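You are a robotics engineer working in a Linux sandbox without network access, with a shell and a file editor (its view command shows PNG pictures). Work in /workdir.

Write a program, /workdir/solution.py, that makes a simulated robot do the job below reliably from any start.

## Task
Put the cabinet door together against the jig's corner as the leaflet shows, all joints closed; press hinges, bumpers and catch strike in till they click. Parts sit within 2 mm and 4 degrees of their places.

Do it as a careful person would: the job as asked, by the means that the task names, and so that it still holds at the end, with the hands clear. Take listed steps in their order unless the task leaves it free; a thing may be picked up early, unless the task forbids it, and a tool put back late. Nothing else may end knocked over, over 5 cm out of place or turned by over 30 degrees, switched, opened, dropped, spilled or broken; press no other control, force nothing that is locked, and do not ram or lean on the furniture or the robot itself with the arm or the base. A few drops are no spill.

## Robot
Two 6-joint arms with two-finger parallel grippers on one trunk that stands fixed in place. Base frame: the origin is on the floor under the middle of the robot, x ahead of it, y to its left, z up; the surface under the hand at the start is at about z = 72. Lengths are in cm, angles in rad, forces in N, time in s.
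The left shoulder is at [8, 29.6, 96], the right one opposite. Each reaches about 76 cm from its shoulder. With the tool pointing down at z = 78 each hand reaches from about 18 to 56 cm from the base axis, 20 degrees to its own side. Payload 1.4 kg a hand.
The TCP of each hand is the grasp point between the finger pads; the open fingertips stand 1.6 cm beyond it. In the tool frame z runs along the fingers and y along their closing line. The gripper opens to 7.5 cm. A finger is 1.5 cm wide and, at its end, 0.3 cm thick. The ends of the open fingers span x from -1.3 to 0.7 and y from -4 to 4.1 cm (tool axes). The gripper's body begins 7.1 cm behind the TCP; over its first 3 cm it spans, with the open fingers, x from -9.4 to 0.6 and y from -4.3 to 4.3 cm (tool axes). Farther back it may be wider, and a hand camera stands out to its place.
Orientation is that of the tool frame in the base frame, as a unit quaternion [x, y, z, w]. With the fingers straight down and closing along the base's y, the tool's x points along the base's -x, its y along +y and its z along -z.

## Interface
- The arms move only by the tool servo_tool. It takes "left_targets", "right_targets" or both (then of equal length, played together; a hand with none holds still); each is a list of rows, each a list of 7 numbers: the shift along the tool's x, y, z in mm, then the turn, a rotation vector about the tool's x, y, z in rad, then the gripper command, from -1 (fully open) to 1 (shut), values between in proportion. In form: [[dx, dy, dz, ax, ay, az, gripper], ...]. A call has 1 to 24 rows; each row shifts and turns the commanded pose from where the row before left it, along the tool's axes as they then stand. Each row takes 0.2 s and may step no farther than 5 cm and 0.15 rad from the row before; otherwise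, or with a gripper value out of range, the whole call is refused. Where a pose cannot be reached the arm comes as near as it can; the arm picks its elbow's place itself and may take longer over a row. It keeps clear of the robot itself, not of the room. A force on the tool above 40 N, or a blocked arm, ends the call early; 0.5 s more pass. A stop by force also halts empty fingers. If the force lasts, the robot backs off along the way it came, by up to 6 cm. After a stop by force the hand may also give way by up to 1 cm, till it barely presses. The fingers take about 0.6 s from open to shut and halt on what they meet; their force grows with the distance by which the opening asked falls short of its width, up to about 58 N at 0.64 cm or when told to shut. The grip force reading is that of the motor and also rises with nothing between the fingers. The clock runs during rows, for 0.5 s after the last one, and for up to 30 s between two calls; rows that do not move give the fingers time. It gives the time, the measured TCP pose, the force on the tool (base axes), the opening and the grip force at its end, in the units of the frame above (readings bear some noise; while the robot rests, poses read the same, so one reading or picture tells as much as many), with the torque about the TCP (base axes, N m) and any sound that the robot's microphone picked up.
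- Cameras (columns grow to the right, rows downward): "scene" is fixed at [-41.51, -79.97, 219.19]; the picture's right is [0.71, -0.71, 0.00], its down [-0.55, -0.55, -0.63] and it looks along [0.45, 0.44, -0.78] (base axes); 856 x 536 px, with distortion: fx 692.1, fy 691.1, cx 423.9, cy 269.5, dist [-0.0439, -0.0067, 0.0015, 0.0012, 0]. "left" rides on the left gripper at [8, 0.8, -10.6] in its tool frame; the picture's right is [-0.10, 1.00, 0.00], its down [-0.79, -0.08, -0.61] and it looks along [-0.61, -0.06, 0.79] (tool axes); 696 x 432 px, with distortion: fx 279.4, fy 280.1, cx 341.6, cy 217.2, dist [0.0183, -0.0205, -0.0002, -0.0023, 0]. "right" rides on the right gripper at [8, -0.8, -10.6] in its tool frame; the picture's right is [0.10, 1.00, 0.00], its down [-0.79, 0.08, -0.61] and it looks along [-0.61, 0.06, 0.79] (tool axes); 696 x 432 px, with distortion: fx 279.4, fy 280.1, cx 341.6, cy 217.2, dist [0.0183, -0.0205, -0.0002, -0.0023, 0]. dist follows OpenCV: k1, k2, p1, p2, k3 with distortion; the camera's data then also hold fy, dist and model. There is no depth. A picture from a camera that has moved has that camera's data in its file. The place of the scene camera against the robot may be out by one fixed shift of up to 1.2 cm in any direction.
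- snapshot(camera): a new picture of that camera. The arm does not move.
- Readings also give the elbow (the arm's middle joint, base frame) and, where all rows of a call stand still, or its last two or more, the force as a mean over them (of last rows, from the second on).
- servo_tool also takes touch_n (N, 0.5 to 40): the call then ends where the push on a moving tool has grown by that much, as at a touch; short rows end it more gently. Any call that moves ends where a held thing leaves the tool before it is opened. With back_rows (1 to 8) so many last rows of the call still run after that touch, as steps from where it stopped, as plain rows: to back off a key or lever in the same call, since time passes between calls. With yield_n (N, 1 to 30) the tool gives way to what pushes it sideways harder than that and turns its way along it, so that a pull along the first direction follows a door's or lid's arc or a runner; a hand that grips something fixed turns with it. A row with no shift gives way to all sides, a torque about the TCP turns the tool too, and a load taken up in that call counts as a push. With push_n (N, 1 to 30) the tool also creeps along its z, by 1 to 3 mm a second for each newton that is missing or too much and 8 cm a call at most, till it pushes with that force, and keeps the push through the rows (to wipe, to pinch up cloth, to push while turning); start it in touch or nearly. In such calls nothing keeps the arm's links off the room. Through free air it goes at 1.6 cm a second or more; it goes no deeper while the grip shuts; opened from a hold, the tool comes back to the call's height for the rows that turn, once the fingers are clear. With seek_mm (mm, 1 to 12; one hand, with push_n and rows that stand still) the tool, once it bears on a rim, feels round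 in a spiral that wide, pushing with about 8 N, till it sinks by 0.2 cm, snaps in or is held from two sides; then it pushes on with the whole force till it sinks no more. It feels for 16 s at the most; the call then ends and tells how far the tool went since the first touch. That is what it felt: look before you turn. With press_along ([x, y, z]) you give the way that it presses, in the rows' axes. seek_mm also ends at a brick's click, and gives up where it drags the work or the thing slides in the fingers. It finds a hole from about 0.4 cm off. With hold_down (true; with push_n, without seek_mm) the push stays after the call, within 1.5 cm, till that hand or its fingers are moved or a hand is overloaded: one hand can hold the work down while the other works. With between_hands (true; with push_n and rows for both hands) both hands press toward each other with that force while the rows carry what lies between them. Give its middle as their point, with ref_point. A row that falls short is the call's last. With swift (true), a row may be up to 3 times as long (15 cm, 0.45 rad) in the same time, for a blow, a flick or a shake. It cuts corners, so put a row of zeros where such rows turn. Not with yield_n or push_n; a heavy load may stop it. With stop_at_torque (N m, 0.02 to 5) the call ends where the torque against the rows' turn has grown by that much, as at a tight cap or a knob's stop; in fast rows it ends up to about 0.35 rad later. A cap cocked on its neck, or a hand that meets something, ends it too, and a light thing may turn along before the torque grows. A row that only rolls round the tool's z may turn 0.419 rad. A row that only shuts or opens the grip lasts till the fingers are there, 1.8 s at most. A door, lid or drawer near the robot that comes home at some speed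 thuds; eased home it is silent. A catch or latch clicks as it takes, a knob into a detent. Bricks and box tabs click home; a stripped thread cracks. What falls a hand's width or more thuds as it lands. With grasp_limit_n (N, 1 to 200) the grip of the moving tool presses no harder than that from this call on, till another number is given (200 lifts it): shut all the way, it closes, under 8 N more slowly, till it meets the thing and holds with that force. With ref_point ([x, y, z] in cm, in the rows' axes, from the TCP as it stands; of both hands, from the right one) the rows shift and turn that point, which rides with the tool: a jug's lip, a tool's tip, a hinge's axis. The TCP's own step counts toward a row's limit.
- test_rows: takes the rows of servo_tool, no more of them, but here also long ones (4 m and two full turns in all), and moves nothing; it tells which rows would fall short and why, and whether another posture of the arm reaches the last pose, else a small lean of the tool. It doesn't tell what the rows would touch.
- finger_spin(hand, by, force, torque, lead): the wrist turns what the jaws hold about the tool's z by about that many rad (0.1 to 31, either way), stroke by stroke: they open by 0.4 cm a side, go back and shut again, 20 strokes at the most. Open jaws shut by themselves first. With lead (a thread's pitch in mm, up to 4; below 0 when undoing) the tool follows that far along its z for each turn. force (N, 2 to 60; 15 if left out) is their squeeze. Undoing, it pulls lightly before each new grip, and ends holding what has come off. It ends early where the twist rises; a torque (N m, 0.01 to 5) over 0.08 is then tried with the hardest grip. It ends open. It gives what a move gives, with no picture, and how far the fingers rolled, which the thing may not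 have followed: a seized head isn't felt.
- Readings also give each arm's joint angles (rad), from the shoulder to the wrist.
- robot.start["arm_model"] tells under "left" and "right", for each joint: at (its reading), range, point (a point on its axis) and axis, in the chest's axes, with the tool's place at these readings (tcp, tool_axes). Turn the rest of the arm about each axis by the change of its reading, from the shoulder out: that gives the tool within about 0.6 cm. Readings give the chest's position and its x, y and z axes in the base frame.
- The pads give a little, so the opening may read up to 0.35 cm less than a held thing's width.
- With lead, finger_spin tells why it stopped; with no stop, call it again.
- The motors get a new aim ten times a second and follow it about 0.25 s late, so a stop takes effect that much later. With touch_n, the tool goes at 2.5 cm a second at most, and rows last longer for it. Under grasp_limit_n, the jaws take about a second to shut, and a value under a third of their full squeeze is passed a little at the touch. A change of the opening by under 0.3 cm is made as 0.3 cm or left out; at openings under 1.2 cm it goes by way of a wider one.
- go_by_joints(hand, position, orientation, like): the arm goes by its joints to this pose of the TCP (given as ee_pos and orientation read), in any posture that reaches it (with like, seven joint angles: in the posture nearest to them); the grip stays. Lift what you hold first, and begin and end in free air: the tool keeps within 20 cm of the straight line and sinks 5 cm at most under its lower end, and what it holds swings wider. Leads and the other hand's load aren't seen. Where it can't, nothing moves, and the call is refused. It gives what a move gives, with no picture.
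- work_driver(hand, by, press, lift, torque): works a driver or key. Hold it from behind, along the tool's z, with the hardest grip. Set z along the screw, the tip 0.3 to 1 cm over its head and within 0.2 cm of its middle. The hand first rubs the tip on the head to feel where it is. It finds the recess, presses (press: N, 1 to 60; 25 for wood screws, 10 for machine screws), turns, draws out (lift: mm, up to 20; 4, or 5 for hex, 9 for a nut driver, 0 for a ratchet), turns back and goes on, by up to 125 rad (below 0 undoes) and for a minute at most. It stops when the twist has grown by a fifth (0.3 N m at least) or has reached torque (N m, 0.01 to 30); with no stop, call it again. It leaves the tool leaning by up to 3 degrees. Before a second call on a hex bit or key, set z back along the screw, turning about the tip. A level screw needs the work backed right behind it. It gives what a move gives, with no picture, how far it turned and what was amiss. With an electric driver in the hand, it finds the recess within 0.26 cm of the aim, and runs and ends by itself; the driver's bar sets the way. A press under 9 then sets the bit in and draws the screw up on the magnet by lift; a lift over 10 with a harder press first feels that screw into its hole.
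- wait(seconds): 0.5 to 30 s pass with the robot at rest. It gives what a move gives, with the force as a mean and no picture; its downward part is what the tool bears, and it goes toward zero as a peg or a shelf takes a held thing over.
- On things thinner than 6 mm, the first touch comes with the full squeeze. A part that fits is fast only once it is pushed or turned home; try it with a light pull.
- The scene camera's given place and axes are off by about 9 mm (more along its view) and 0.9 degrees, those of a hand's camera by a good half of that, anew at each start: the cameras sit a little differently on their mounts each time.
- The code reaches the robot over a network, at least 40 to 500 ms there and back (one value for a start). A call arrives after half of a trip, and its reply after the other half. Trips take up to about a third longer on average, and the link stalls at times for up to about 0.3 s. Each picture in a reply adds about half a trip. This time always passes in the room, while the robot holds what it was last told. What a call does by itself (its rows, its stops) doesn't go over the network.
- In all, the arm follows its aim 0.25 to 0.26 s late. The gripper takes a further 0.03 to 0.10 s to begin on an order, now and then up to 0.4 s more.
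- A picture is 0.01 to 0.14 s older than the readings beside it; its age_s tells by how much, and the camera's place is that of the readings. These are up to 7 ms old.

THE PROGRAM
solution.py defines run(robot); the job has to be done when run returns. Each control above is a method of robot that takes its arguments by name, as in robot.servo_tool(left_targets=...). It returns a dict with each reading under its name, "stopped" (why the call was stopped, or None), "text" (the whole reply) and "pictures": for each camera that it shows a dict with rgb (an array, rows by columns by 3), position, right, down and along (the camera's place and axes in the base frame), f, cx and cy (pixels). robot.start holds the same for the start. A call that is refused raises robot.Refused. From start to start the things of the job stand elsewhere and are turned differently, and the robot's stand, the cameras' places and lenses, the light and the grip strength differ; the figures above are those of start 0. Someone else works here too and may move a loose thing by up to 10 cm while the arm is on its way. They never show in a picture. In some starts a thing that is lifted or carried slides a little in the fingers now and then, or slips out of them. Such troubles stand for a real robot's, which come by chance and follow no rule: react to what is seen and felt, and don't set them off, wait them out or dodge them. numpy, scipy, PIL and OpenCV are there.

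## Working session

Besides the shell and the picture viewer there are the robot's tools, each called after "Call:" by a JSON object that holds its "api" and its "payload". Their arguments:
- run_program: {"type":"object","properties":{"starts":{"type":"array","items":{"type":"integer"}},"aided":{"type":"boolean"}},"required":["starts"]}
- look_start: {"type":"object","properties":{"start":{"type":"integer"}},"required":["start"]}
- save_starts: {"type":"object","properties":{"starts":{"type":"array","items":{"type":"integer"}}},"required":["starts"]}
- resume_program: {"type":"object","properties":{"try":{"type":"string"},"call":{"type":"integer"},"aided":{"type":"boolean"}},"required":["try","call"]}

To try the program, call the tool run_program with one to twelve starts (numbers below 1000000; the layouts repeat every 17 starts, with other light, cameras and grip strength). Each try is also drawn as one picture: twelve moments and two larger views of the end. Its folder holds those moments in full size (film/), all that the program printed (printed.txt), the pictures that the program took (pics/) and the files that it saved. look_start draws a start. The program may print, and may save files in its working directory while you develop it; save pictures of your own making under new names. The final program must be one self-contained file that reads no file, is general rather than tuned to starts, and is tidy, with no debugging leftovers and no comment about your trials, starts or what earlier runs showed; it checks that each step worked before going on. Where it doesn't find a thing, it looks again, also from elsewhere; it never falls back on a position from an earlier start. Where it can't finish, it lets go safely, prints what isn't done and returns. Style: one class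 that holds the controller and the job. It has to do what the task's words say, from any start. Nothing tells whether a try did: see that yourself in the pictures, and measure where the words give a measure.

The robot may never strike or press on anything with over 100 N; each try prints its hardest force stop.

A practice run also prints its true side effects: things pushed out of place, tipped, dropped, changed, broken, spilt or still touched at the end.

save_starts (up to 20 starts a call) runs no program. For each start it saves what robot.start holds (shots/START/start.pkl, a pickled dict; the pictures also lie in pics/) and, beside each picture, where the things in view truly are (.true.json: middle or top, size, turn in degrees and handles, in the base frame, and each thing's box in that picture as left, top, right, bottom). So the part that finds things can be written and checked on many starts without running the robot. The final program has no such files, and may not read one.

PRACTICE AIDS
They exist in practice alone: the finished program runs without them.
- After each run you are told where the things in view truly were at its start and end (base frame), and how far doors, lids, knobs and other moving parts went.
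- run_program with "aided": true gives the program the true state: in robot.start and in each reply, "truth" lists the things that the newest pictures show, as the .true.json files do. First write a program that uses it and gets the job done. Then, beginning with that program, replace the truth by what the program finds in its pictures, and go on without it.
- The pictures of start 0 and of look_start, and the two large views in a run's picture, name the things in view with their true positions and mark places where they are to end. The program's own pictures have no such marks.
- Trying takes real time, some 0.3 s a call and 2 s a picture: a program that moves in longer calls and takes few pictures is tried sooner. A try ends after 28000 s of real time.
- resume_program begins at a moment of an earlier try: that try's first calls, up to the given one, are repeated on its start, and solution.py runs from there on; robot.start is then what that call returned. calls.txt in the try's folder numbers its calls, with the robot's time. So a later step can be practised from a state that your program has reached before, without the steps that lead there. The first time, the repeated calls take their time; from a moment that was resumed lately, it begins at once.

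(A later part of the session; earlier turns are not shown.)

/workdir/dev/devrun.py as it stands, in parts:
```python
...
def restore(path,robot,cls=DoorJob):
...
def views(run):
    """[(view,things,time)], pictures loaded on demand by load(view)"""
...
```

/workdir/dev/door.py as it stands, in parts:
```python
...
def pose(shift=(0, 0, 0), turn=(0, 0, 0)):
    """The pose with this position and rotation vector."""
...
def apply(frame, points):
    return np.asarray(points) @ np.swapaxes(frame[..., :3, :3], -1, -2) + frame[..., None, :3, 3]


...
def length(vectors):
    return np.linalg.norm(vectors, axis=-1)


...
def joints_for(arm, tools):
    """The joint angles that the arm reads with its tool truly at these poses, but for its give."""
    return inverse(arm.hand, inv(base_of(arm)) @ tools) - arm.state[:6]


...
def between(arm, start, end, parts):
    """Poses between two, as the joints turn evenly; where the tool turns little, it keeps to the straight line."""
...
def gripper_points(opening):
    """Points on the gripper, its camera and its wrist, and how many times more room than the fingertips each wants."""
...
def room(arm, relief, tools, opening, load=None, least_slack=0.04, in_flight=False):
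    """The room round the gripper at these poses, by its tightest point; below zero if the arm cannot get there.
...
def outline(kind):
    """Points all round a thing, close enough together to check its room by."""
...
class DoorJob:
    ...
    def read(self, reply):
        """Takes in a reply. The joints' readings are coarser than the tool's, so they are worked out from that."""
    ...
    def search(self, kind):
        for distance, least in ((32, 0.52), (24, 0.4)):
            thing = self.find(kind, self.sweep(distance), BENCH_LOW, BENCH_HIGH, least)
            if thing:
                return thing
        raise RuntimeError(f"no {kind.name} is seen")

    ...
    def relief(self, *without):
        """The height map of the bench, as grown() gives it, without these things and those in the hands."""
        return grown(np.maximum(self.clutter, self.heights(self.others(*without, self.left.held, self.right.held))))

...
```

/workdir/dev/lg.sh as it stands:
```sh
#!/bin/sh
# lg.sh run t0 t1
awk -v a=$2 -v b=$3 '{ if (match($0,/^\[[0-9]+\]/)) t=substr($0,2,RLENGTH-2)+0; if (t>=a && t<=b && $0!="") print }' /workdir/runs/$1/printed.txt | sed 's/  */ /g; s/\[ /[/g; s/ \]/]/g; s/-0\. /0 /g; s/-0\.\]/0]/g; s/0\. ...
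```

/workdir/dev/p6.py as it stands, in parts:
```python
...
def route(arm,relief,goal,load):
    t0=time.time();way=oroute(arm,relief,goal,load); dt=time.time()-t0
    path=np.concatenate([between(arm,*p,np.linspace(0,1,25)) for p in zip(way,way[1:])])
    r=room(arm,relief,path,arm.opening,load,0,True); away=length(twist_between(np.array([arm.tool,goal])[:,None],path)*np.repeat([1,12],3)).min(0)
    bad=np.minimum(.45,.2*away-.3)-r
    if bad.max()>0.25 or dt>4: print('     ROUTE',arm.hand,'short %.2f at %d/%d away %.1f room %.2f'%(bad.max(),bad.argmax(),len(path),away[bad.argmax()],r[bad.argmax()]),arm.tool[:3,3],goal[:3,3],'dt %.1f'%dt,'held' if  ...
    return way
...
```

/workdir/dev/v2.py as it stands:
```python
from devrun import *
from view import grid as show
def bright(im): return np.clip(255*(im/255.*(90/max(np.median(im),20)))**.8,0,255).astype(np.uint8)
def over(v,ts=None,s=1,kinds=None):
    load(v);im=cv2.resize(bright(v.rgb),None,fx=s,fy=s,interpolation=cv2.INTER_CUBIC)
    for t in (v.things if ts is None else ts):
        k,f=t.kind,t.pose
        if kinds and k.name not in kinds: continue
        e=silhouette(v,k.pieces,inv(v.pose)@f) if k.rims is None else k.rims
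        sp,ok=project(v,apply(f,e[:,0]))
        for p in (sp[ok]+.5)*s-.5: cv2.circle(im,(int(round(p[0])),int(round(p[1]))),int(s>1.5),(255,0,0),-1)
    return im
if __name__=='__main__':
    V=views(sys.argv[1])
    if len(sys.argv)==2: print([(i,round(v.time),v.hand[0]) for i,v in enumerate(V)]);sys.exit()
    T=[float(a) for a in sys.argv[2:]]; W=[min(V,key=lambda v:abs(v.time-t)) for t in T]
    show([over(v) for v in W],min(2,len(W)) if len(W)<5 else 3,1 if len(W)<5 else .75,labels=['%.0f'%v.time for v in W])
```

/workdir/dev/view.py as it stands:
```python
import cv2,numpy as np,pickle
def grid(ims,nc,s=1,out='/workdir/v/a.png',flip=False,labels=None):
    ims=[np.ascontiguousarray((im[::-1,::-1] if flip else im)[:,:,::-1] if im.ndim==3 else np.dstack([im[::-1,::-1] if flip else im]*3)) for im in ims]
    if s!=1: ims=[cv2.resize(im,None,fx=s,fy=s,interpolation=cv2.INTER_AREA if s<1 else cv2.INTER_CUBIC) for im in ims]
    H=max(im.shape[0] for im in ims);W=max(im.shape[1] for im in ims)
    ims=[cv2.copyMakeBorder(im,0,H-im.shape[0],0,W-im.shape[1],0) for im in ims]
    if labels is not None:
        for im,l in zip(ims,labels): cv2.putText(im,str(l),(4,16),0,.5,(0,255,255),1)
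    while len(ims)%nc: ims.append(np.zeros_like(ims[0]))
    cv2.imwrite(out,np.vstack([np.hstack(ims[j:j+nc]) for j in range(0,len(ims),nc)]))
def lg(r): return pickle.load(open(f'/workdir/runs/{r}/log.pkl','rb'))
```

View /workdir/v/a.png

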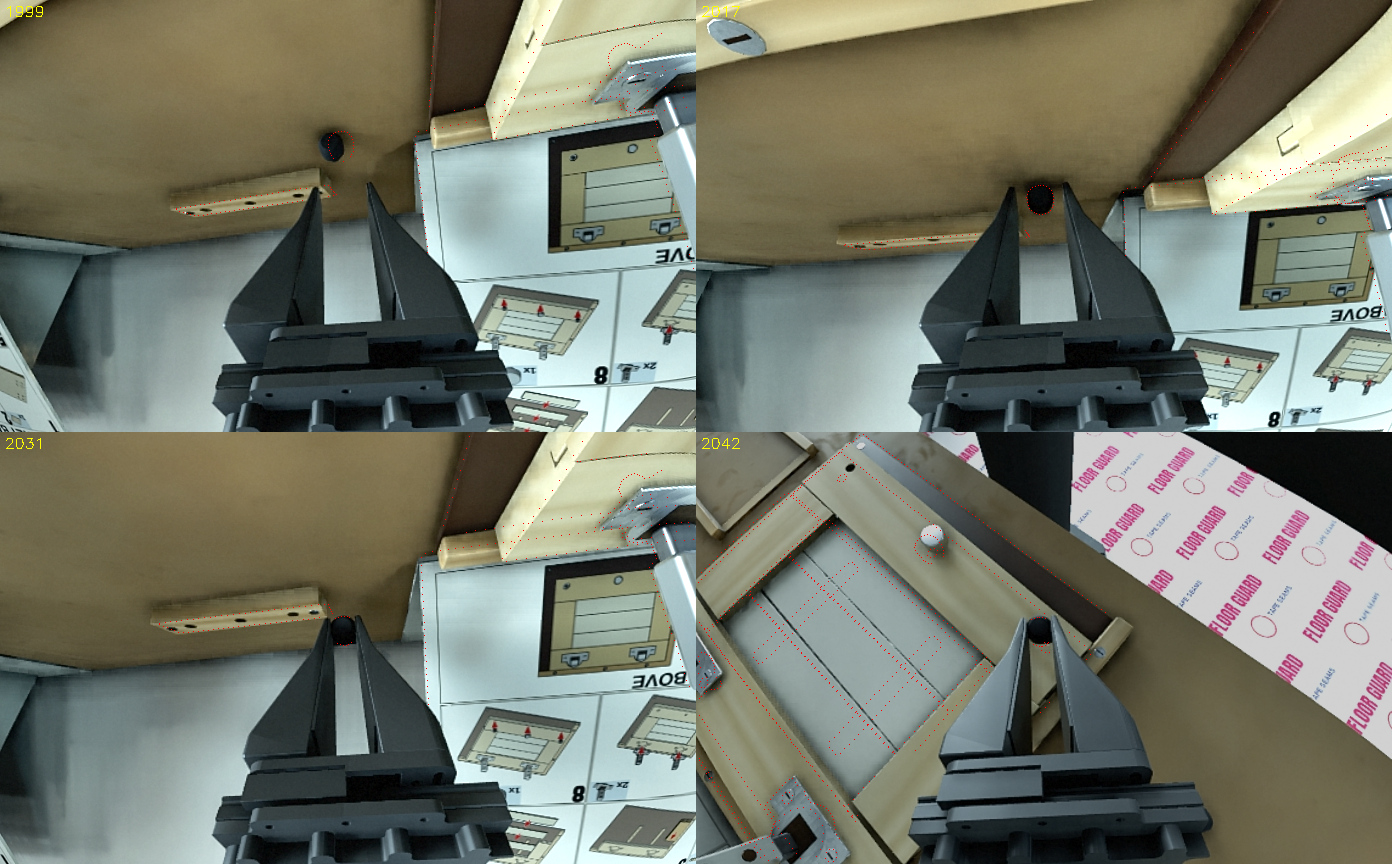

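```bash
cd /workdir/dev; cat > q2.py <<'E'
from v2 import *
V=views('042_start100')
a,b=[min(V,key=lambda v:abs(v.time-t)) for t in (2031,2042)]
j=restore('/workdir/runs/042_start100/ck_h3.pkl',None)
arm=j.left
arm.tool=a.pose@inv(a.mount);arm.joints=a.joints;arm.opening=1.25
goal=b.pose@inv(b.mount)
B=[t for t in j.things if t.kind is BUMPER and t.pose[1,3]<-20][0]
rel=j.relief(B)
load_=apply(pose([0,0,1.5]),outline(BUMPER))
way=route(arm,rel,goal,load_)
for w in way: print(w[:3,3],w[:3,2],joints_for(arm,w))
pts,_=gripper_points(1.25)
H=[t for t in j.things if t.kind is HINGE]
for s,e in zip(way,way[1:]):
    path=between(arm,s,e,np.linspace(0,1,25))
    r=room(arm,rel,path,1.25,load_,0,True)
    for p,x in zip(path,r):
        P=apply(p,pts)
        d=[length(P[:,None]-apply(h.pose,[[.6,0,z] for z in (2,4,6.6)])).min(1) for h in H]
        print(p[:3,3],p[:3,2],'room %.2f'%x,[('%.1f'%q.min(),pts[q.argmin()].round(1).tolist()) for q in d])
E
python3 q2.py
```

```text
[  0.03 -35.85   5.07] [ 0.61 -0.05 -0.79] [0.7  0.94 1.36 0.24 1.96 0.52]
[  0.03 -35.85  12.07] [ 0.61 -0.05 -0.79] [0.7  0.83 1.27 0.45 1.96 0.52]
[-20.4   -1.48  12.07] [-0.56 -0.56 -0.61] [-0.35  0.96  1.5   1.53  1.28  0.28]
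[-20.4   -1.48   6.97] [-0.56 -0.56 -0.61] [-0.35  1.09  1.48  1.42  1.28  0.28]
[  0.03 -35.85   5.07] [ 0.61 -0.05 -0.79] room 0.50 [('25.4', [0.6, 4.3, -7.1]), ('9.7', [0.6, 4.3, -7.1])]
[  0.03 -35.85   5.36] [ 0.61 -0.05 -0.79] room 0.50 [('25.4', [0.6, 4.3, -7.1]), ('9.8', [0.6, 4.3, -7.1])]
[  0.03 -35.85   5.66] [ 0.61 -0.05 -0.79] room 0.50 [('25.4', [0.6, 4.3, -7.1]), ('9.8', [0.6, 4.3, -7.1])]
[  0.03 -35.85   5.95] [ 0.61 -0.05 -0.79] room 0.50 [('25.4', [0.6, 4.3, -7.1]), ('9.9', [0.6, 4.3, -7.1])]
[  0.03 -35.85   6.24] [ 0.61 -0.05 -0.79] room 0.50 [('25.5', [0.6, 4.3, -7.1]), ('10.0', [0.6, 4.3, -7.1])]
[  0.03 -35.85   6.53] [ 0.61 -0.05 -0.79] room 0.50 [('25.5', [0.6, 4.3, -7.1]), ('10.1', [0.6, 4.3, -7.1])]
[  0.03 -35.85   6.82] [ 0.61 -0.05 -0.79] room 0.50 [('25.5', [0.6, 4.3, -7.1]), ('10.2', [0.6, 4.3, -7.1])]
[  0.03 -35.85   7.11] [ 0.61 -0.05 -0.79] room 0.50 [('25.6', [0.6, 4.3, -7.1]), ('10.3', [0.6, 4.3, -7.1])]
[  0.03 -35.85   7.41] [ 0.61 -0.05 -0.79] room 0.50 [('25.6', [0.6, 4.3, -7.1]), ('10.4', [0.6, 4.3, -7.1])]
[  0.03 -35.85   7.7 ] [ 0.61 -0.05 -0.79] room 0.50 [('25.7', [0.6, 4.3, -7.1]), ('10.5', [0.6, 4.3, -7.1])]
[  0.03 -35.85   7.99] [ 0.61 -0.05 -0.79] room 0.50 [('25.7', [0.6, 4.3, -7.1]), ('10.7', [0.6, 4.3, -7.1])]
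[  0.03 -35.85   8.28] [ 0.61 -0.05 -0.79] room 0.50 [('25.8', [0.6, 4.3, -7.1]), ('10.8', [0.6, 4.3, -7.1])]
[  0.03 -35.85   8.57] [ 0.61 -0.05 -0.79] room 0.50 [('25.8', [0.6, 4.3, -7.1]), ('10.9', [0.6, 4.3, -7.1])]
[  0.03 -35.85   8.86] [ 0.61 -0.05 -0.79] room 0.50 [('25.9', [0.6, 4.3, -7.1]), ('11.1', [0.6, 4.3, -7.1])]
[  0.03 -35.85   9.16] [ 0.61 -0.05 -0.79] room 0.50 [('26.0', [0.6, 4.3, -7.1]), ('11.2', [0.6, 4.3, -7.1])]
[  0.03 -35.85   9.45] [ 0.61 -0.05 -0.79] room 0.50 [('26.0', [0.6, 4.3, -7.1]), ('11.4', [0.6, 4.3, -7.1])]
[  0.03 -35.85   9.74] [ 0.61 -0.05 -0.79] room 0.50 [('26.1', [0.6, 4.3, -7.1]), ('11.5', [0.6, 4.3, -7.1])]
[  0.03 -35.85  10.03] [ 0.61 -0.05 -0.79] room 0.50 [('26.2', [0.6, 4.3, -7.1]), ('11.7', [0.6, 4.3, -7.1])]
[  0.03 -35.85  10.32] [ 0.61 -0.05 -0.79] room 0.50 [('26.3', [0.6, 4.3, -7.1]), ('11.9', [0.6, 4.3, -7.1])]
[  0.03 -35.85  10.61] [ 0.61 -0.05 -0.79] room 0.50 [('26.3', [0.6, 4.3, -7.1]), ('12.1', [0.6, 4.3, -7.1])]
[  0.03 -35.85  10.91] [ 0.61 -0.05 -0.79] room 0.50 [('26.4', [0.6, 4.3, -7.1]), ('12.2', [0.6, 4.3, -7.1])]
[  0.03 -35.85  11.2 ] [ 0.61 -0.05 -0.79] room 0.50 [('26.5', [0.6, 4.3, -7.1]), ('12.4', [0.6, 4.3, -7.1])]
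[  0.03 -35.85  11.49] [ 0.61 -0.05 -0.79] room 0.50 [('26.6', [0.6, 4.3, -7.1]), ('12.6', [0.6, 4.3, -7.1])]
[  0.03 -35.85  11.78] [ 0.61 -0.05 -0.79] room 0.50 [('26.7', [0.6, 4.3, -7.1]), ('12.8', [0.6, 4.3, -7.1])]
[  0.03 -35.85  12.07] [ 0.61 -0.05 -0.79] room 0.50 [('26.8', [0.6, 4.3, -7.1]), ('12.9', [0.6, 2.2, -3.5])]
[  0.03 -35.85  12.07] [ 0.61 -0.05 -0.79] room 0.50 [('26.8', [0.6, 4.3, -7.1]), ('12.9', [0.6, 2.2, -3.5])]
[  0.08 -33.4   11.  ] [ 0.56 -0.02 -0.83] room 0.50 [('24.4', [0.6, 4.3, -7.1]), ('10.4', [0.6, 1.8, -2.4])]
[ -0.03 -30.99  10.03] [ 0.51  0.01 -0.86] room 0.50 [('22.1', [0.6, 4.3, -7.1]), ('7.9', [0.6, 1.8, -2.4])]
[ -0.31 -28.62   9.14] [ 0.45  0.03 -0.89] room 0.50 [('19.9', [0.6, 4.3, -7.1]), ('5.5', [0.6, 1.3, -1.0])]
[ -0.74 -26.31   8.34] [ 0.39  0.05 -0.92] room 0.50 [('17.8', [0.6, 4.3, -7.1]), ('3.1', [0.6, 1.3, -1.0])]
[ -1.31 -24.08   7.65] [ 0.33  0.07 -0.94] room 0.00 [('15.7', [0.6, 4.3, -7.1]), ('1.0', [0.6, 1.3, -1.0])]
[ -2.01 -21.93   7.05] [ 0.26  0.08 -0.96] room -1.00 [('13.7', [-2.2, 4.3, -7.1]), ('0.5', [0.0, -0.6, 1.2])]
[ -2.83 -19.88   6.56] [ 0.2   0.09 -0.98] room -0.41 [('11.7', [-2.2, 4.3, -7.1]), ('0.8', [-1.0, -1.6, -2.4])]
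[ -3.75 -17.94   6.16] [ 0.13  0.09 -0.99] room 0.25 [('9.8', [-2.2, 4.3, -7.1]), ('2.5', [-1.4, -1.9, -3.5])]
[ -4.75 -16.1    5.87] [ 0.06  0.09 -0.99] room 0.42 [('7.8', [-5.0, 4.3, -7.1]), ('4.2', [-1.9, -2.3, -4.7])]
[ -5.83 -14.38   5.67] [-0.01  0.08 -1.  ] room 0.32 [('6.0', [-5.0, 4.3, -7.1]), ('5.2', [-2.2, -4.3, -7.1])]
[ -6.96 -12.79   5.58] [-0.08  0.06 -1.  ] room 0.28 [('4.6', [-5.5, 1.4, -3.5]), ('6.5', [-2.2, -4.3, -7.1])]
[ -8.13 -11.31   5.59] [-0.14  0.04 -0.99] room 0.25 [('2.6', [-6.9, 1.6, -4.7]), ('8.0', [-2.2, -4.3, -7.1])]
[-9.33 -9.95  5.69] [-0.21  0.01 -0.98] room 0.02 [('1.0', [-6.9, 1.6, -4.7]), ('9.5', [-5.0, -4.3, -7.1])]
[-10.54  -8.72   5.88] [-0.27 -0.02 -0.96] room 0.12 [('1.1', [-8.4, 0.6, -6.0]), ('11.2', [-5.0, -4.3, -7.1])]
[-11.75  -7.6    6.17] [-0.32 -0.06 -0.94] room 0.01 [('0.6', [-8.4, -1.9, -6.0]), ('12.8', [-5.0, -4.3, -7.1])]
[-12.93  -6.59   6.54] [-0.37 -0.1  -0.92] room 0.12 [('1.7', [-8.4, -1.9, -6.0]), ('14.4', [-2.2, -4.3, -7.1])]
[-14.08  -5.69   7.  ] [-0.42 -0.15 -0.89] room 0.12 [('1.7', [-10.7, -4.3, -7.1]), ('15.9', [-2.2, -4.3, -7.1])]
[-15.19  -4.89   7.53] [-0.46 -0.2  -0.86] room 0.31 [('2.9', [-10.7, -4.3, -7.1]), ('17.4', [-2.2, -4.3, -7.1])]
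[-16.25  -4.17   8.14] [-0.5  -0.26 -0.83] room 0.50 [('4.5', [-10.7, -4.3, -7.1]), ('18.8', [-2.2, -4.3, -7.1])]
[-17.24  -3.52   8.82] [-0.52 -0.32 -0.79] room 0.50 [('6.1', [-10.7, -4.3, -7.1]), ('20.3', [-2.2, -4.3, -7.1])]
[-18.15  -2.95   9.55] [-0.54 -0.37 -0.75] room 0.50 [('7.7', [-10.7, -4.3, -7.1]), ('21.6', [-2.2, -4.3, -7.1])]
[-18.99  -2.42  10.35] [-0.56 -0.43 -0.71] room 0.50 [('9.3', [-10.7, -4.3, -7.1]), ('23.0', [-2.2, -4.3, -7.1])]
[-19.74  -1.93  11.19] [-0.56 -0.5  -0.66] room 0.50 [('10.8', [-7.9, -4.3, -7.1]), ('24.3', [-2.2, -4.3, -7.1])]
[-20.4   -1.48  12.07] [-0.56 -0.56 -0.61] room 0.50 [('12.2', [-7.9, -4.3, -7.1]), ('25.6', [-2.2, -4.3, -7.1])]
[-20.4   -1.48  12.07] [-0.56 -0.56 -0.61] room 0.50 [('12.2', [-7.9, -4.3, -7.1]), ('25.6', [-2.2, -4.3, -7.1])]
[-20.4   -1.48  11.86] [-0.56 -0.56 -0.61] room 0.50 [('12.2', [-7.9, -4.3, -7.1]), ('25.5', [-2.2, -4.3, -7.1])]
[-20.4   -1.48  11.65] [-0.56 -0.56 -0.61] room 0.50 [('12.1', [-7.9, -4.3, -7.1]), ('25.5', [-2.2, -4.3, -7.1])]
[-20.4   -1.48  11.44] [-0.56 -0.56 -0.61] room 0.50 [('12.1', [-7.9, -4.3, -7.1]), ('25.4', [-2.2, -4.3, -7.1])]
[-20.4   -1.48  11.22] [-0.56 -0.56 -0.61] room 0.50 [('12.1', [-7.9, -4.3, -7.1]), ('25.4', [-2.2, -4.3, -7.1])]
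[-20.4   -1.48  11.01] [-0.56 -0.56 -0.61] room 0.50 [('12.1', [-7.9, -4.3, -7.1]), ('25.3', [-2.2, -4.3, -7.1])]
[-20.4   -1.48  10.8 ] [-0.56 -0.56 -0.61] room 0.50 [('12.1', [-7.9, -4.3, -7.1]), ('25.3', [-2.2, -4.3, -7.1])]
[-20.4   -1.48  10.59] [-0.56 -0.56 -0.61] room 0.50 [('12.1', [-7.9, -4.3, -7.1]), ('25.3', [-2.2, -4.3, -7.1])]
[-20.4   -1.48  10.37] [-0.56 -0.56 -0.61] room 0.50 [('12.1', [-7.9, -4.3, -7.1]), ('25.2', [-2.2, -4.3, -7.1])]
[-20.4   -1.48  10.16] [-0.56 -0.56 -0.61] room 0.50 [('12.1', [-7.9, -4.3, -7.1]), ('25.2', [0.6, -4.3, -7.1])]
[-20.4   -1.48   9.95] [-0.56 -0.56 -0.61] room 0.50 [('12.1', [-7.9, -4.3, -7.1]), ('25.1', [0.6, -4.3, -7.1])]
[-20.4   -1.48   9.74] [-0.56 -0.56 -0.61] room 0.50 [('12.1', [-7.9, -4.3, -7.1]), ('25.1', [0.6, -4.3, -7.1])]
[-20.4   -1.48   9.52] [-0.56 -0.56 -0.61] room 0.50 [('12.1', [-7.9, -4.3, -7.1]), ('25.0', [0.6, -4.3, -7.1])]
[-20.4   -1.48   9.31] [-0.56 -0.56 -0.61] room 0.50 [('12.1', [-7.9, -4.3, -7.1]), ('25.0', [0.6, -4.3, -7.1])]
[-20.4   -1.48   9.1 ] [-0.56 -0.56 -0.61] room 0.50 [('12.1', [-7.9, -4.3, -7.1]), ('24.9', [0.6, -4.3, -7.1])]
[-20.4   -1.48   8.89] [-0.56 -0.56 -0.61] room 0.50 [('12.1', [-5.0, -4.6, -10.1]), ('24.9', [0.6, -4.3, -7.1])]
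[-20.4   -1.48   8.67] [-0.56 -0.56 -0.61] room 0.50 [('12.1', [-5.0, -4.6, -10.1]), ('24.8', [0.6, -4.3, -7.1])]
[-20.4   -1.48   8.46] [-0.56 -0.56 -0.61] room 0.50 [('12.0', [-5.0, -4.6, -10.1]), ('24.8', [0.6, -4.3, -7.1])]
[-20.4   -1.48   8.25] [-0.56 -0.56 -0.61] room 0.50 [('12.0', [-5.0, -4.6, -10.1]), ('24.8', [0.6, -4.3, -7.1])]
[-20.4   -1.48   8.04] [-0.56 -0.56 -0.61] room 0.50 [('11.9', [-5.0, -4.6, -10.1]), ('24.7', [0.6, -4.3, -7.1])]
[-20.4   -1.48   7.82] [-0.56 -0.56 -0.61] room 0.50 [('11.9', [-5.0, -4.6, -10.1]), ('24.7', [0.6, -4.3, -7.1])]
[-20.4   -1.48   7.61] [-0.56 -0.56 -0.61] room 0.50 [('11.9', [-5.0, -4.6, -10.1]), ('24.6', [0.6, -4.3, -7.1])]
[-20.4   -1.48   7.4 ] [-0.56 -0.56 -0.61] room 0.50 [('11.9', [-5.0, -4.6, -10.1]), ('24.6', [0.6, -4.3, -7.1])]
[-20.4   -1.48   7.19] [-0.56 -0.56 -0.61] room 0.50 [('11.8', [-5.0, -4.6, -10.1]), ('24.6', [0.6, -4.3, -7.1])]
[-20.4   -1.48   6.97] [-0.56 -0.56 -0.61] room 0.50 [('11.8', [-5.0, -4.6, -10.1]), ('24.5', [0.6, -4.3, -7.1])]
```

```bash
cd /workdir; cat dev/ins.sh; cat > dev/ins2.py <<'E'
import sys,re,glob
for f in sorted(sum((glob.glob(f'/workdir/runs/{p}*/printed.txt') for p in sys.argv[1:]),[])):
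    cur=None;out=[]
    for l in open(f):
        w=l.split()
        if ' plan ' in l and 'GOAL' in l: last=l
        m=re.search(r'\] +at \[(.*?)\] way \[(.*?)\]',l)
        if m:
            if cur is None:
                z=re.search(r' z \[.*?\] \[(.*?)\]',last).group(1).split()
                cur=[last.split()[2][:3],'z(%s)'%','.join('%.1f'%float(x) for x in z),'w'+last.split(' w ')[1].split()[0],'way%.1f'%float(m.group(2).split()[0])]
            cur.append('|')
        elif cur is not None:
            if ' swept ' in l: cur.append('s%s@%.1f'%(w[-1],float(re.search(r'swept \[ *(\S+)',l).group(1))))
            elif ' wiggled ' in l: cur.append(w[-1])
            elif 'snap' in l: cur.append('SNAP')
            elif 'fingertips' in l or 'FAILED' in l or 'CHECKPOINT' in l:
                cur.append('F' if 'FAILED' in l else '');out.append(' '.join(cur)[:260]);cur=None
    print(f.split('/')[3]);print('\n'.join('   '+o for o in out if not o.startswith('hin')))
E
python3 dev/ins2.py 042
```

```text
#!/bin/sh
# insertion lines of a run
grep -E "\] +(at|touched|swept|wiggled|press|jab|FAILED|plan .*GOAL|ground|stands)|CHECKPOINT h|heard" /workdir/runs/$1/printed.txt | sed 's/  */ /g; s/\[ /[/g; s/ \]/]/g; s/-0\. /0 /g; s/-0\.\]/0]/g; s/0\. /0 /g' | awk '/CHECKPOINT h2/{p=1} p' | cut -c1-150
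042_start100
   cat z(-0.1,0.2,-1.0) w1.8 way0.3 | s0.69@0.2 
   bum z(-0.6,-0.6,-0.6) w1.4 way0.7 | s0.34@0.2 0.37 0.63 
   bum z(0.0,0.7,-0.7) w1.4 way0.3 | s0.26@0.2 0.28 0.23 0.17 0.23 0.07 s0.31@0.2 0.25 0.22 0.19 0.22 0.05 s0.31@0.2 0.22 0.23 0.19 0.23 0.06 | s0.26@0.1 0.24 0.23 0.18 0.22 0.06 s0.28@0.1 0.25 0.22 0.17 0.23 0.15 0.17 0.17 | s-0.04@0.7 | s-0.02@0.8 | s0.27@0.2 0
   bum z(0.0,0.7,-0.7) w1.4 way0.3 | s0.31@0.1 0.26 0.27 0.22 0.26 0.21 0.24 0.23 | s0.31@0.0 0.27 0.27 0.22 0.29 0.23 0.24 0.23 | s-0.07@0.6 | s0.33@0.1 0.30 0.26 0.25 0.26 0.22 0.23 0.23 | s0.32@0.0 0.31 0.27 0.24 0.29 0.23 0.22 0.24 | s-0.07@0.7 | s-0.04@0.8 |
   bum z(0.0,0.7,-0.7) w1.4 way0.3 | s0.17@0.1 0.14 0.13 0.09 s0.24@0.1 0.16 0.13 0.09 s0.24@0.2 0.18 0.14 0.10 | s0.16@-0.0 0.14 0.16 0.09 s0.21@0.0 0.15 0.15 0.10 s0.23@0.0 0.14 0.14 0.08 | s-0.01@0.9 | s-0.01@0.8 | s0.00@0.2 s0.05@0.3 0.16 0.13 0.08 s0.22@0.2 
042_start101
   cat z(-0.1,-0.1,-1.0) w1.8 way0.9 | s0.10@0.1 s0.12@0.1 0.67 
   bum z(-0.2,-0.7,-0.7) w1.4 way0.3 | s0.54@0.2 
   bum z(-0.2,0.8,-0.6) w1.4 way0.3 | s0.02@0.7 | s0.01@0.8 | s0.00@0.8 | s0.02@0.7 | s0.03@0.6 | s0.52@0.5 
042_start85
   cat z(-0.2,0.1,-1.0) w1.8 way1.0 | s0.11@0.1 s0.15@0.1 0.56 
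   bum z(-0.4,-0.6,-0.7) w1.4 way0.5 | s0.55@0.3 
   bum z(-0.4,0.7,-0.6) w1.4 way0.3 | s-0.02@0.9 | s-0.02@0.8 | s-0.05@1.0 | s-0.04@0.9 | s-0.01@0.8 | s-0.01@0.8 | s-0.00@0.9 | s-0.00@0.9 | s0.00@0.9 F
   bum z(-0.4,0.7,-0.6) w1.4 way0.3 | s0.01@0.5 | s0.03@0.7 | s0.01@1.0 | s0.00@0.7 | s0.44@0.4 
042_start86
   cat z(0.2,0.7,-0.7) w1.8 way0.3 | s0.11@0.2 s0.14@0.2 0.65 
   bum z(-0.2,-0.8,-0.6) w1.4 way0.3 | s-0.05@0.2 s0.42@0.5 
   bum z(0.0,0.8,-0.6) w1.4 way0.3 | s-0.04@0.9 | s0.01@0.8 | s-0.04@0.7 | s-0.03@0.8 | s0.42@0.6 
042_start88

042_start89
   cat z(-0.1,0.1,-1.0) w1.8 way1.0 | s-0.03@-0.3 s0.33@0.1 0.34 
   bum z(-0.2,-0.8,-0.6) w1.4 way0.3 | s-0.01@-0.1 s0.00@0.2 -0.00 -0.04 -0.05 s-0.11@0.4 0.66 F
   bum z(-0.2,-0.7,-0.7) w1.4 way0.3 | s0.46@0.0 
   bum z(-0.0,0.8,-0.6) w1.4 way0.3 | s0.04@0.6 | s0.03@0.6 | s0.50@0.4 
042_start90
   cat z(-0.1,0.1,-1.0) w1.8 way1.0 | s0.70@0.1 
   bum z(-0.2,-0.7,-0.7) w1.4 way0.3 | s0.39@0.2 
   bum z(-0.2,0.8,-0.6) w1.4 way0.3 | s-0.02@0.9 | s-0.02@0.7 | s0.44@0.5 
042_start91

042_start99
   cat z(-0.1,0.1,-1.0) w1.8 way1.0 | s0.62@0.1 
   bum z(-0.2,-0.7,-0.7) w1.4 way0.3 | s-0.05@0.1 s-0.04@0.5 | s0.38@0.2 
   bum z(-0.2,0.8,-0.6) w1.4 way0.3 | s0.00@0.7 | s0.60@-0.1 
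```

```bash
cd /workdir; for r in 042_start101 042_start85 042_start86 042_start90; do echo $r; awk '/CHECKPOINT h4/{p=1} /CHECKPOINT h5/{p=0} p' runs/$r/printed.txt | grep -E "\] +(at|touched|swept|in hand|FAILED|fit catch|plan.*GOAL)" | sed 's/  */ /g; s/\[ /[/g; s/ \]/]/g; s/-0\. /0 /g; s/-0\.\]/0]/g; s/0\. /0 /g; s/way \[[^]]*\]//; s/fit catch stile/st/' | sed 's/^\[[0-9]*\]//' | awk '/ st /{printf "\n"} {printf "%s;", $0}' | sed 's/ st [0-9.]* [0-9.]* \[[^]]*\]/ st/' | cut -c1-230; echo; done
```

```text
042_start101
 in hand True 1.26 [1.31 0 0.54]; in hand True 1.26 [1.34 0.01 0.5]; plan bumper r 19.3 = 2.1+2.1+15.1+0.0 GOAL [-21.3 -25.5 2.3] 1.0 z [0 0.61 -0.79] [-0.2 0.77 -0.61] cam 0.6 -0.8 w 1.4 1.1 ; in hand True 1.26 [1.27 0.02 1.06];
 st [-20.29 -13.9 0.95]; in hand True 1.26 [1.27 0.02 1.1];
 st [-20.22 -13.92 0.96]; at [-0.1 -0.12 0.]  turn [1.56 -1.03 0.39]; touched 0 [-0.16 -0.37 0] 0.00; swept [0.66 -0.25 -0.02] 0.02;
 st [-20.24 -13.99 0.98]; at [0.73 -0.23 -0.04]  turn [0.59 -0.56 -0.19]; touched 0 [-0.03 0.12 -0.02] 0.01; swept [0.75 -0.23 -0.02] 0.01;
 st [-20.25 -13.99 0.97]; at [0.75 -0.23 -0.03]  turn [0.96 -0.88 -0.04]; touched 0.12 [-0.06 0.23 -0.02] -0.01; swept [0.76 -0.02 -0.02] 0.00;
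 st [-20.28 -13.94 1.]; at [0.71 -0.04 -0.04]  turn [0.72 -1.24 0.3]; touched -0.12 [0 0.03 -0.01] -0.02; swept [0.67 -0.13 -0.05] 0.02;
 st [-20.25 -13.93 0.98]; at [0.68 -0.14 -0.03]  turn [0.79 -1. 0.6]; touched 0 [-0.14 0.22 0.] -0.02; swept [0.61 -0.08 -0.04] 0.03;
 st [-20.23 -13.98 0.97]; at [0.66 -0.02 -0.04]  turn [0.94 -1.16 -0.03]; touched 0.24 [-0.11 0.5 -0.01] 0.00; swept [0.49 0.31 -0.52] 0.52;
 st [-20.25 -14.08 1.08];

042_start85
 in hand True 1.25 [1.07 0 1.1]; in hand True 1.25 [1.06 0 1.11]; plan bumper r 19.3 = 2.1+2.1+15.1+0.0 GOAL [-21.3 -25.6 2.3] 1.0 z [0.01 0.61 -0.79] [-0.39 0.69 -0.61] cam 0.6 -0.8 w 1.4 1.1 ; in hand True 1.25 [1.28 0.02 1.2];
 st [-20.15 -13.95 0.95]; in hand True 1.25 [1.28 0 1.27];
 st [-20.22 -13.83 0.99]; at [-0.34 0.24 0.]  turn [1.54 -0.04 -0.36]; touched 0 [-0.1 -0.4 0.01] -0.01; swept [0.95 -0.6 0.02] -0.02;
 st [-20.09 -14.05 1.06]; at [1.13 -0.44 -0.06]  turn [1.25 -0.89 -0.22]; touched 0 [-0.16 0.12 0.08] -0.16; swept [0.8 -0.24 -0.05] -0.02;
 st [-20.04 -14.26 1.08]; at [0.99 -0.1 -0.11]  turn [1.03 -0.95 -0.31]; touched 0.12 [-0.09 0.39 0.] -0.13; swept [0.97 -0.11 -0.09] -0.05;
 st [-20.02 -14.1 1.08]; at [0.83 -0.09 -0.06]  turn [0.91 -1.06 0.17]; touched -0.12 [-0.17 0.29 0.05] -0.16; swept [0.9 -0.26 -0.07] -0.04;
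 st [-20.1 -14.03 1.06]; at [0.85 -0.35 -0.05]  turn [0.87 -1.26 -0.29]; touched 0 [-0.12 0.42 -0.06] -0.02; swept [0.75 0.12 -0.07] -0.01;
 st [-20.06 -14.24 1.07]; at [0.94 0.23 -0.1]  turn [1.19 -0.53 -0.21]; touched 0.24 [-0.07 0.51 0.09] -0.19; swept [0.76 0.17 -0.09] -0.01;
 st [-20.07 -14. 1.06]; at [0.55 0.07 -0.06]  turn [0.5 -0.8 -0.17]; touched -0.24 [-0.13 0.17 -0.03] -0.04; swept [0.86 -0.25 -0.07] -0.00;
 st [-20.04 -14.26 1.07]; at [1.1 -0.1 -0.12]  turn [1.08 -0.96 -0.27]; touched 0.36 [-0.12 0.65 -0.06] -0.06; swept [0.9 0.38 -0.12] -0.00;
 st [-20.07 -13.97 1.05]; at [0.65 0.21 -0.05]  turn [0.78 -0.8 0.03]; touched -0.36 [-0.03 0.04 -0.03] -0.02; swept [0.93 -0.35 -0.05] 0.00; FAILED RuntimeError("the bumper doesn't go into its hole"); in hand True 1.25 [1.67 0.02
 st [-20.13 -13.64 0.95]; in hand True 1.25 [1.27 0 1.13];
 st [-19.71 -13.77 1.13]; at [-0.33 0.53 0.]  turn [0.52 0.73 1.87]; touched 0 [0 -0.1 0] 0.00; swept [0.51 -0.26 -0.01] 0.01;
 st [-19.71 -13.91 1.15]; at [0.65 -0.2 -0.05]  turn [0.64 -0.24 -0.11]; touched 0 [-0.14 0.07 0.12] -0.16; swept [0.67 -0.17 -0.07] 0.03;
 st [-20.03 -13.91 1.02]; at [0.69 -0.17 -0.04]  turn [1.06 -0.88 -1.43]; touched 0.12 [-0.09 0.27 0.01] -0.02; swept [0.96 -0.26 -0.02] 0.01;
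 st [-20.11 -13.9 1.01]; at [0.98 -0.32 -0.04]  turn [1.1 -1.34 -0.12]; touched -0.12 [-0.16 0.19 -0.04] 0.02; swept [0.68 -0.03 -0.02] 0.00;
 st [-20.11 -13.9 1.02]; at [0.68 0 -0.04]  turn [0.88 -0.31 -0.05]; touched 0 [-0.17 0.35 -0.02] -0.01; swept [0.39 0.29 -0.48] 0.44;
 st [-20.18 -13.94 0.96];

042_start86
 in hand True 1.3 [1.27 0 1.05]; in hand True 1.3 [1.28 0 1.06]; plan bumper r 19.9 = 2.7+2.1+15.1+0.0 GOAL [-21.5 -25.6 2.3] 1.0 z [-0.3 0.53 -0.79] [0 0.79 -0.61] cam 0.6 -0.8 w 1.4 1.1 ; in hand True 1.3 [1.28 0.01 1.15];
 st [-20.27 -14.01 0.95];
 st [-20.34 -14.01 0.95]; in hand True 1.3 [1.27 -0.01 1.14];
 st [-20.6 -14.9 1.07]; at [0.83 -0.53 0.]  turn [2.07 -1.37 1.02]; touched 0 [0.01 -0.15 0.06] -0.06; swept [0.88 -0.41 0.04] -0.04;
 st [-20.52 -14.68 1.1]; at [0.88 -0.41 0.04]  turn [0.8 -0.95 0.16]; touched 0 [-0.04 0.08 0.07] -0.07; swept [0.78 -0.16 -0.01] 0.01;
 st [-20.37 -14.64 1.12]; at [0.78 -0.15 -0.01]  turn [0.63 -0.65 0.33]; touched 0.12 [0.04 0.26 0.08] -0.08; swept [0.74 0.16 0.04] -0.04;
 st [-20.59 -14.81 1.07]; at [0.64 0.29 0.02]  turn [0.93 -0.32 -0.23]; touched -0.12 [0.01 0.09 0.04] -0.07; swept [0.76 -0.09 0.] -0.03;
 st [-20.4 -14.79 1.11]; at [0.77 -0.09 0.]  turn [0.7 -0.86 0.38]; touched 0 [-0.02 0.28 0.03] -0.05; swept [0.62 0.14 -0.44] 0.42;
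 st [-20.4 -14.12 1.06];

042_start90
 in hand True 1.25 [1.26 0 0.36]; in hand True 1.25 [1.27 0 0.37]; plan bumper r 19.3 = 2.1+2.1+15.1+0.0 GOAL [-21.3 -25.5 2.3] 1.0 z [-0.31 0.53 -0.79] [-0.2 0.77 -0.61] cam 0.6 -0.8 w 1.4 1.9 ; in hand True 1.25 [1.35 0 1.1];
 st [-20.26 -13.98 0.95]; in hand True 1.25 [1.35 0 1.12];
 st [-20.21 -13.92 0.85]; at [-0.36 -0.01 0.]  turn [1.48 -0.61 0.09]; touched 0 [-0.29 -0.21 0.02] -0.02; swept [0.9 -0.54 0.02] -0.02;
 st [-19.86 -13.9 1.27]; at [0.87 -0.51 -0.07]  turn [-1.14 -0.81 1.36]; touched 0 [-0.26 0.33 -0.06] -0.03; swept [0.72 -0.24 -0.07] -0.02;
 st [-20.21 -13.9 0.89]; at [0.74 -0.28 -0.02]  turn [1.95 -1.3 -1.8]; touched 0.12 [-0.26 0.32 -0.01] -0.02; swept [0.45 0.12 -0.47] 0.44;
 st [-20.18 -13.85 0.9];
```

```bash
cd /workdir; cat runs/04[012]*/printed.txt | grep -o "heard:[^|]*" | sort | uniq -c; cd dev; cat > q3.py <<'E'
from devrun import *
import re
for d in sorted(glob.glob('/workdir/runs/0[34][0-9]_start*')):
    r=d.split('/')[-1]
    if r<'037' or not os.path.exists(d+'/views.pkl'): continue
    V=views(r);L=open(d+'/printed.txt').read().split('\n')
    st=[int(re.search(r'\[(\d+)',l).group(1)) for l,n in zip(L,L[1:]) if 'STOPPED' in l and 'jab' not in n]
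    q=sorted((round(v.joints[2],2),round(v.time)) for v in V)[:4]
    print(r,int(r.split('start')[1])%17,q,'stops',len(st),[(t,round(min(V,key=lambda v:abs(v.time-t)).joints[2],2)) for t in st[:4]],'loosen',sum(' loosen' in l for l in L),L[-2][-20:])
E
python3 q3.py | sed 's/np.float64//g'
```

```text
      2 heard: pop
     76 heard: snap
      5 heard: snap 
      2 heard: thud 
037_start34 0 [((0.56), 1488), ((0.75), 1539), ((0.79), 439), ((0.83), 423)] stops 2 [(1389, (1.51)), (1510, (1.23))] loosen 0 l 4389 home hrrpppch
037_start35 1 [((0.43), 1449), ((0.51), 1426), ((0.63), 1207), ((0.75), 1378)] stops 1 [(1241, (1.72))] loosen 0 4041 home hcrrppphhc
037_start36 2 [((0.77), 2221), ((0.8), 1118), ((0.83), 1355), ((0.85), 2583)] stops 0 [] loosen 0  6008 home hcrpphhrp
037_start37 3 [((0.66), 1312), ((0.83), 832), ((0.83), 1323), ((0.84), 901)] stops 0 [] loosen 0 ll 5501 home hrrpppc
037_start39 5 [((0.93), 605), ((0.93), 618), ((0.96), 721), ((1.0), 711)] stops 0 [] loosen 0  wall 2014 home hrpp
037_start42 8 [((1.27), 33), ((1.28), 28), ((1.46), 40), ((1.58), 64)] stops 0 [] loosen 0 pu 18 wall 260 home 
037_start43 9 [((0.77), 926), ((0.81), 903), ((0.85), 987), ((0.85), 1007)] stops 0 [] loosen 0 ll 5317 home hcrpppr
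037_start45 11 [((0.64), 516), ((0.89), 250), ((0.92), 133), ((0.92), 203)] stops 1 [(442, (1.74))] loosen 0  wall 2450 home hrpp
037_start50 16 [((0.34), 1284), ((0.34), 1446), ((0.43), 1701), ((0.45), 1403)] stops 7 [(1123, (1.15)), (1147, (1.43)), (1563, (1.38)), (1641, (0.88))] loosen 0 l 4646 home hcrrppph
040_start51 0 [((0.82), 862), ((0.85), 573), ((0.87), 485), ((0.88), 560)] stops 0 [] loosen 0 6043 home hrrppphhcc
040_start52 1 [((0.68), 220), ((0.76), 233), ((0.77), 248), ((0.89), 146)] stops 2 [(253, (0.77)), (255, (0.77))] loosen 0  136 wall 1012 home 
040_start54 3 [((0.8), 580), ((0.83), 722), ((0.84), 701), ((0.85), 560)] stops 0 [] loosen 0 9 wall 3287 home hrp
040_start55 4 [((0.75), 1412), ((0.77), 1499), ((0.81), 1593), ((0.9), 542)] stops 3 [(831, (2.03)), (835, (2.03)), (1449, (2.07))] loosen 0 25 home hcrrpphhbcpb
040_start56 5 [((0.77), 670), ((0.81), 508), ((0.82), 658), ((0.85), 1929)] stops 0 [] loosen 0 36 home hcrrppphbbch
040_start57 6 [((0.41), 1040), ((0.45), 1028), ((0.56), 1458), ((0.79), 1468)] stops 0 [] loosen 0 4712 home hcrrpphhcp
040_start63 12 [((0.71), 1046), ((0.77), 644), ((0.8), 1066), ((0.84), 629)] stops 2 [(1308, (2.4)), (1310, (2.4))] loosen 0 l 3773 home hcrrppph
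040_start65 14 [((0.84), 145), ((0.92), 222), ((0.92), 252), ((0.95), 234)] stops 1 [(354, (1.79))] loosen 0  144 wall 1995 home 
040_start67 16 [((0.63), 1280), ((0.69), 1480), ((0.77), 1508), ((0.79), 1295)] stops 0 [] loosen 0 8505 home hcrrppphch
041_start70 2 [((0.78), 419), ((0.85), 402), ((0.87), 436), ((0.88), 152)] stops 0 [] loosen 0  123 wall 1422 home 
041_start75 7 [((0.86), 820), ((0.89), 802), ((0.93), 1524), ((0.93), 1800)] stops 0 [] loosen 0 wall 5041 home hrppp
041_start76 8 [((0.69), 1558), ((0.8), 844), ((0.81), 1777), ((0.84), 1745)] stops 2 [(1052, (1.84)), (1057, (1.84))] loosen 0 34 home hcrppphhbbcr
041_start77 9 [((0.65), 331), ((0.8), 1212), ((0.82), 866), ((0.83), 699)] stops 7 [(644, (2.04)), (646, (2.04)), (649, (2.04)), (651, (2.04))] loosen 0 41 home hcrpprhhbbcp
041_start78 10 [((0.77), 604), ((0.93), 1165), ((0.97), 141), ((0.99), 1149)] stops 0 [] loosen 6 32 wall 3612 home hr
041_start79 11 [((0.65), 870), ((0.67), 847), ((0.76), 2008), ((0.77), 1410)] stops 0 [] loosen 1 58 home hcrrpphhbbcp
041_start80 12 [((0.79), 812), ((0.8), 1660), ((0.81), 1059), ((0.83), 557)] stops 0 [] loosen 1 59 home hcrrppphbchb
041_start81 13 [((0.65), 1026), ((0.74), 1402), ((0.78), 1563), ((0.79), 1531)] stops 1 [(1032, (0.65))] loosen 0  5334 home hcrrppphh
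041_start83 15 [((0.55), 1157), ((0.61), 1171), ((0.74), 490), ((0.75), 740)] stops 2 [(612, (2.52)), (614, (2.52))] loosen 0 507 home hcrrpphhbcp
042_start100 15 [((0.33), 878), ((0.39), 1034), ((0.42), 1031), ((0.68), 1148)] stops 4 [(545, (1.53)), (547, (1.66)), (1120, (0.82)), (1123, (0.82))] loosen 2 508 home crpprhhchpb
042_start101 16 [((0.58), 1264), ((0.63), 792), ((0.8), 1397), ((0.81), 808)] stops 0 [] loosen 0 83 home hcrrppphbbch
042_start85 0 [((0.77), 867), ((0.89), 321), ((0.89), 2162), ((0.9), 854)] stops 1 [(1173, (2.87))] loosen 2 17 home hrrppphhbbcc
042_start86 1 [((0.6), 1393), ((0.73), 1456), ((0.8), 1403), ((0.83), 606)] stops 2 [(1429, (0.8)), (1596, (1.13))] loosen 0 18 home hcrrppphbbch
042_start88 3 [((0.48), 1586), ((0.49), 1516), ((0.53), 1436), ((0.54), 1247)] stops 22 [(1378, (0.63)), (1380, (0.63)), (1383, (0.63)), (1385, (0.63))] loosen 0 l 3909 home hcrrppph
042_start89 4 [((0.67), 1465), ((0.75), 1386), ((0.78), 1572), ((0.79), 1075)] stops 5 [(571, (2.0)), (573, (2.0)), (1875, (1.49)), (1878, (1.49))] loosen 0 05 home hcrppphhbcrb
042_start90 5 [((0.78), 647), ((0.79), 665), ((0.79), 856), ((0.79), 995)] stops 0 [] loosen 0 81 home hcrppphhbbcr
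042_start91 6 [((1.03), 153), ((1.11), 424), ((1.15), 407), ((1.17), 157)] stops 0 [] loosen 9  wall 2274 home hrpp
042_start99 14 [((0.54), 1416), ((0.65), 1465), ((0.77), 1392), ((0.82), 1477)] stops 2 [(456, (1.68)), (458, (1.68))] loosen 0 96 home hcppprhhbbcr
```

```bash
cd /workdir; sh dev/lg.sh 042_start86 1370 1470 190; echo; sh dev/lg.sh 042_start86 1585 1600 190; echo; sh dev/lg.sh 042_start100 1100 1125 190; echo; sh dev/lg.sh 042_start85 1160 1175 190;  grep -h -B3 -A3 " loosen" runs/042_start85/printed.txt | cut -c1-220
```

```text
[1382] closed 1.73 [0 0.01 -0.03 0 0 0.]
[1385] fit hinge 0.74 0.78 [0.28 -0.06 0.03 -0.01 -0.02 0.] [-3.26 -39.6 4.46]
[1385] in hand True 1.73 [0 0.02 4.58]
[1393] fit hinge 0.3 0.47 [0.11 0.03 -0.07 0 0.01 0.] [-2.19 -5.92 4.47]
[1393] in hand False 1.73 [0 0.02 4.58]
[1403] fit hinge stile 0.73 0.73 [0.16 0.05 -0.07 -0.01 0.01 0] [-2.59 -13.95 0.88]
[1403] fit hinge 0.32 0.49 [0.23 0 0 0 0 0.] [-2.8 -6.08 2.96]
[1403] at [-0.74 0.08 0.] way [0.97 0.26 0.] turn [0.91 -1.18 0.05]
[1414] touched 0 [-0.47 0.32 -0.08] 0.08
[1421] swept [0.13 -0.14 -0.89] 0.89
[1423] press 6 [0.08 0.15 0.07] [0.9, 3.3, 6.7]
[1424] press 8 [0.08 0.25 0.11] [0.7, 0.8, 8.2]
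[1426] press 10 [0.07 0.29 0.15] [2.2, 2.2, 10.1]
[1427] press 13 [0.05 0.24 0.09] [0.5, 0.9, 12.8]
 [1428.9] TEXT stopped in row 3 (right hand): the arm was blocked; the commanded pose is now the measured one
[1429] STOPPED stopped in row 3 (right hand): the arm was blocked; the commanded pose is now the measured one
[1430] press 15 [0.02 0.02 0.15] [1.6, 2.9, 0.2]
[1435] fingertips 0 [0.17 0 -0.98] 6.6
[1456] fit hinge stile 0.96 0.96 [0.11 0.22 0.1 0 0 0.] [-2.64 -13.88 1.05]
[1456] fit hinge 0.7 0.82 [0.02 0.06 0.09 0 0 0.] [-2.23 -6.04 1.99]

[1594] fit hinge 0.21 0.25 [0.01 -0.94 0.19 -0.16 0 0.] [-4.17 -40.35 3.44]
[1594] in hand False 0.0 [1.63 -0.01 5.44]
[1594] FAILED RuntimeError('the hinge has slipped out')
 [1596.3] TEXT stopped in row 1 (right hand): the held thing left the tool; the commanded pose is now the measured one
[1596] STOPPED stopped in row 1 (right hand): the held thing left the tool; the commanded pose is now the measured one

[1101] fit plank 0.77 0.77 [-0.03 -0.72 0 0 0 0.01] [-11.34 -46.46 0.6]
[1104] fit plank 0.91 0.91 [-0.01 0.13 0 0 0 -0.01] [-11.35 -46.33 0.6]
[1117] closed 4.31 [0.14 -0.06 0.09 -0.01 -0.01 0.01]
 [1119.5] TEXT stopped in row 6 (left hand): the held thing left the tool; the commanded pose is now the measured one
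[1120] STOPPED stopped in row 6 (left hand): the held thing left the tool; the commanded pose is now the measured one
[1122] slid 0.13>0.18 [1.76 0.1 -1.31 0.01 -0.1 0.]
[1122] fit plank 0.13 0.13 [-0.08 0.01 -0.51 0 0 0] [-11.21 -46.62 3.79]
[1122] in hand False 0.0 [0 -7.52 1.19]
[1122] FAILED RuntimeError('the plank has slipped out')
[1123] STOPPED None

[1162] fit hinge 1.13 0.83 [0.07 0.12 -0.03 -0.07 0.03 -0.03] [-15.17 -62.47 1.61]
 [1173.1] TEXT stopped in row 3 (right hand): the force on the tool passed its limit at 43 N (the readings are from after the stop); the commanded pose is now the measured one
[1173] STOPPED stopped in row 3 (right hand): the force on the tool passed its limit at 43 N (the readings are from after the stop); the commanded pose is now the measured one
[937] SEATED rail [-0.11  0.09  0.    0.    0.   -0.03]
CHECKPOINT b6 call 526 t 938.6
  cpu 183 rss 242
[939]  loosen [5.44 5.44 5.53 6.29 6.3  6.34] [[0.6, 1.4], [0.0, 1.5], [-0.6, 1.4], [2.1, 2.1], [1.1, 2.8], [0.0, 3.0]]
[939]  fingertips 0 [ 0.07 -0.25 -0.97] 4.1
[954]  dragged [0.57 1.39 0.  ] [ 0.21  0.55  0.03 -0.04  0.02 -0.  ]
[955]  dragged [0.57 1.39 0.  ] [ 0.19  0.58 -0.   -0.04  0.02 -0.  ]
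--
[971] find catch stile 0.47 [-3.72  4.25  0.35] [0. 0. 1.]
[971] find catch stile 0.28 [-20.78   4.39   0.35] [0. 0. 1.]
[971] find catch stile 0.16 [-9.7   4.29  0.35] [0. 0. 1.]
[971]  loosen [6.   6.03 6.04 6.87 6.88 6.9 ] [[1.8, 1.8], [1.0, 2.3], [0.0, 2.5], [3.7, 1.5], [2.8, 2.8], [1.5, 3.7]]
[971]  fingertips 0 [ 0.   -0.26 -0.97] 4.2
[990]  dragged [1.77 1.77 0.  ] [ 0.56  0.9   0.01 -0.03  0.06  0.  ]
[992]  dragged [1.77 1.77 0.  ] [ 0.76  1.1   0.02 -0.03  0.04  0.  ]
```

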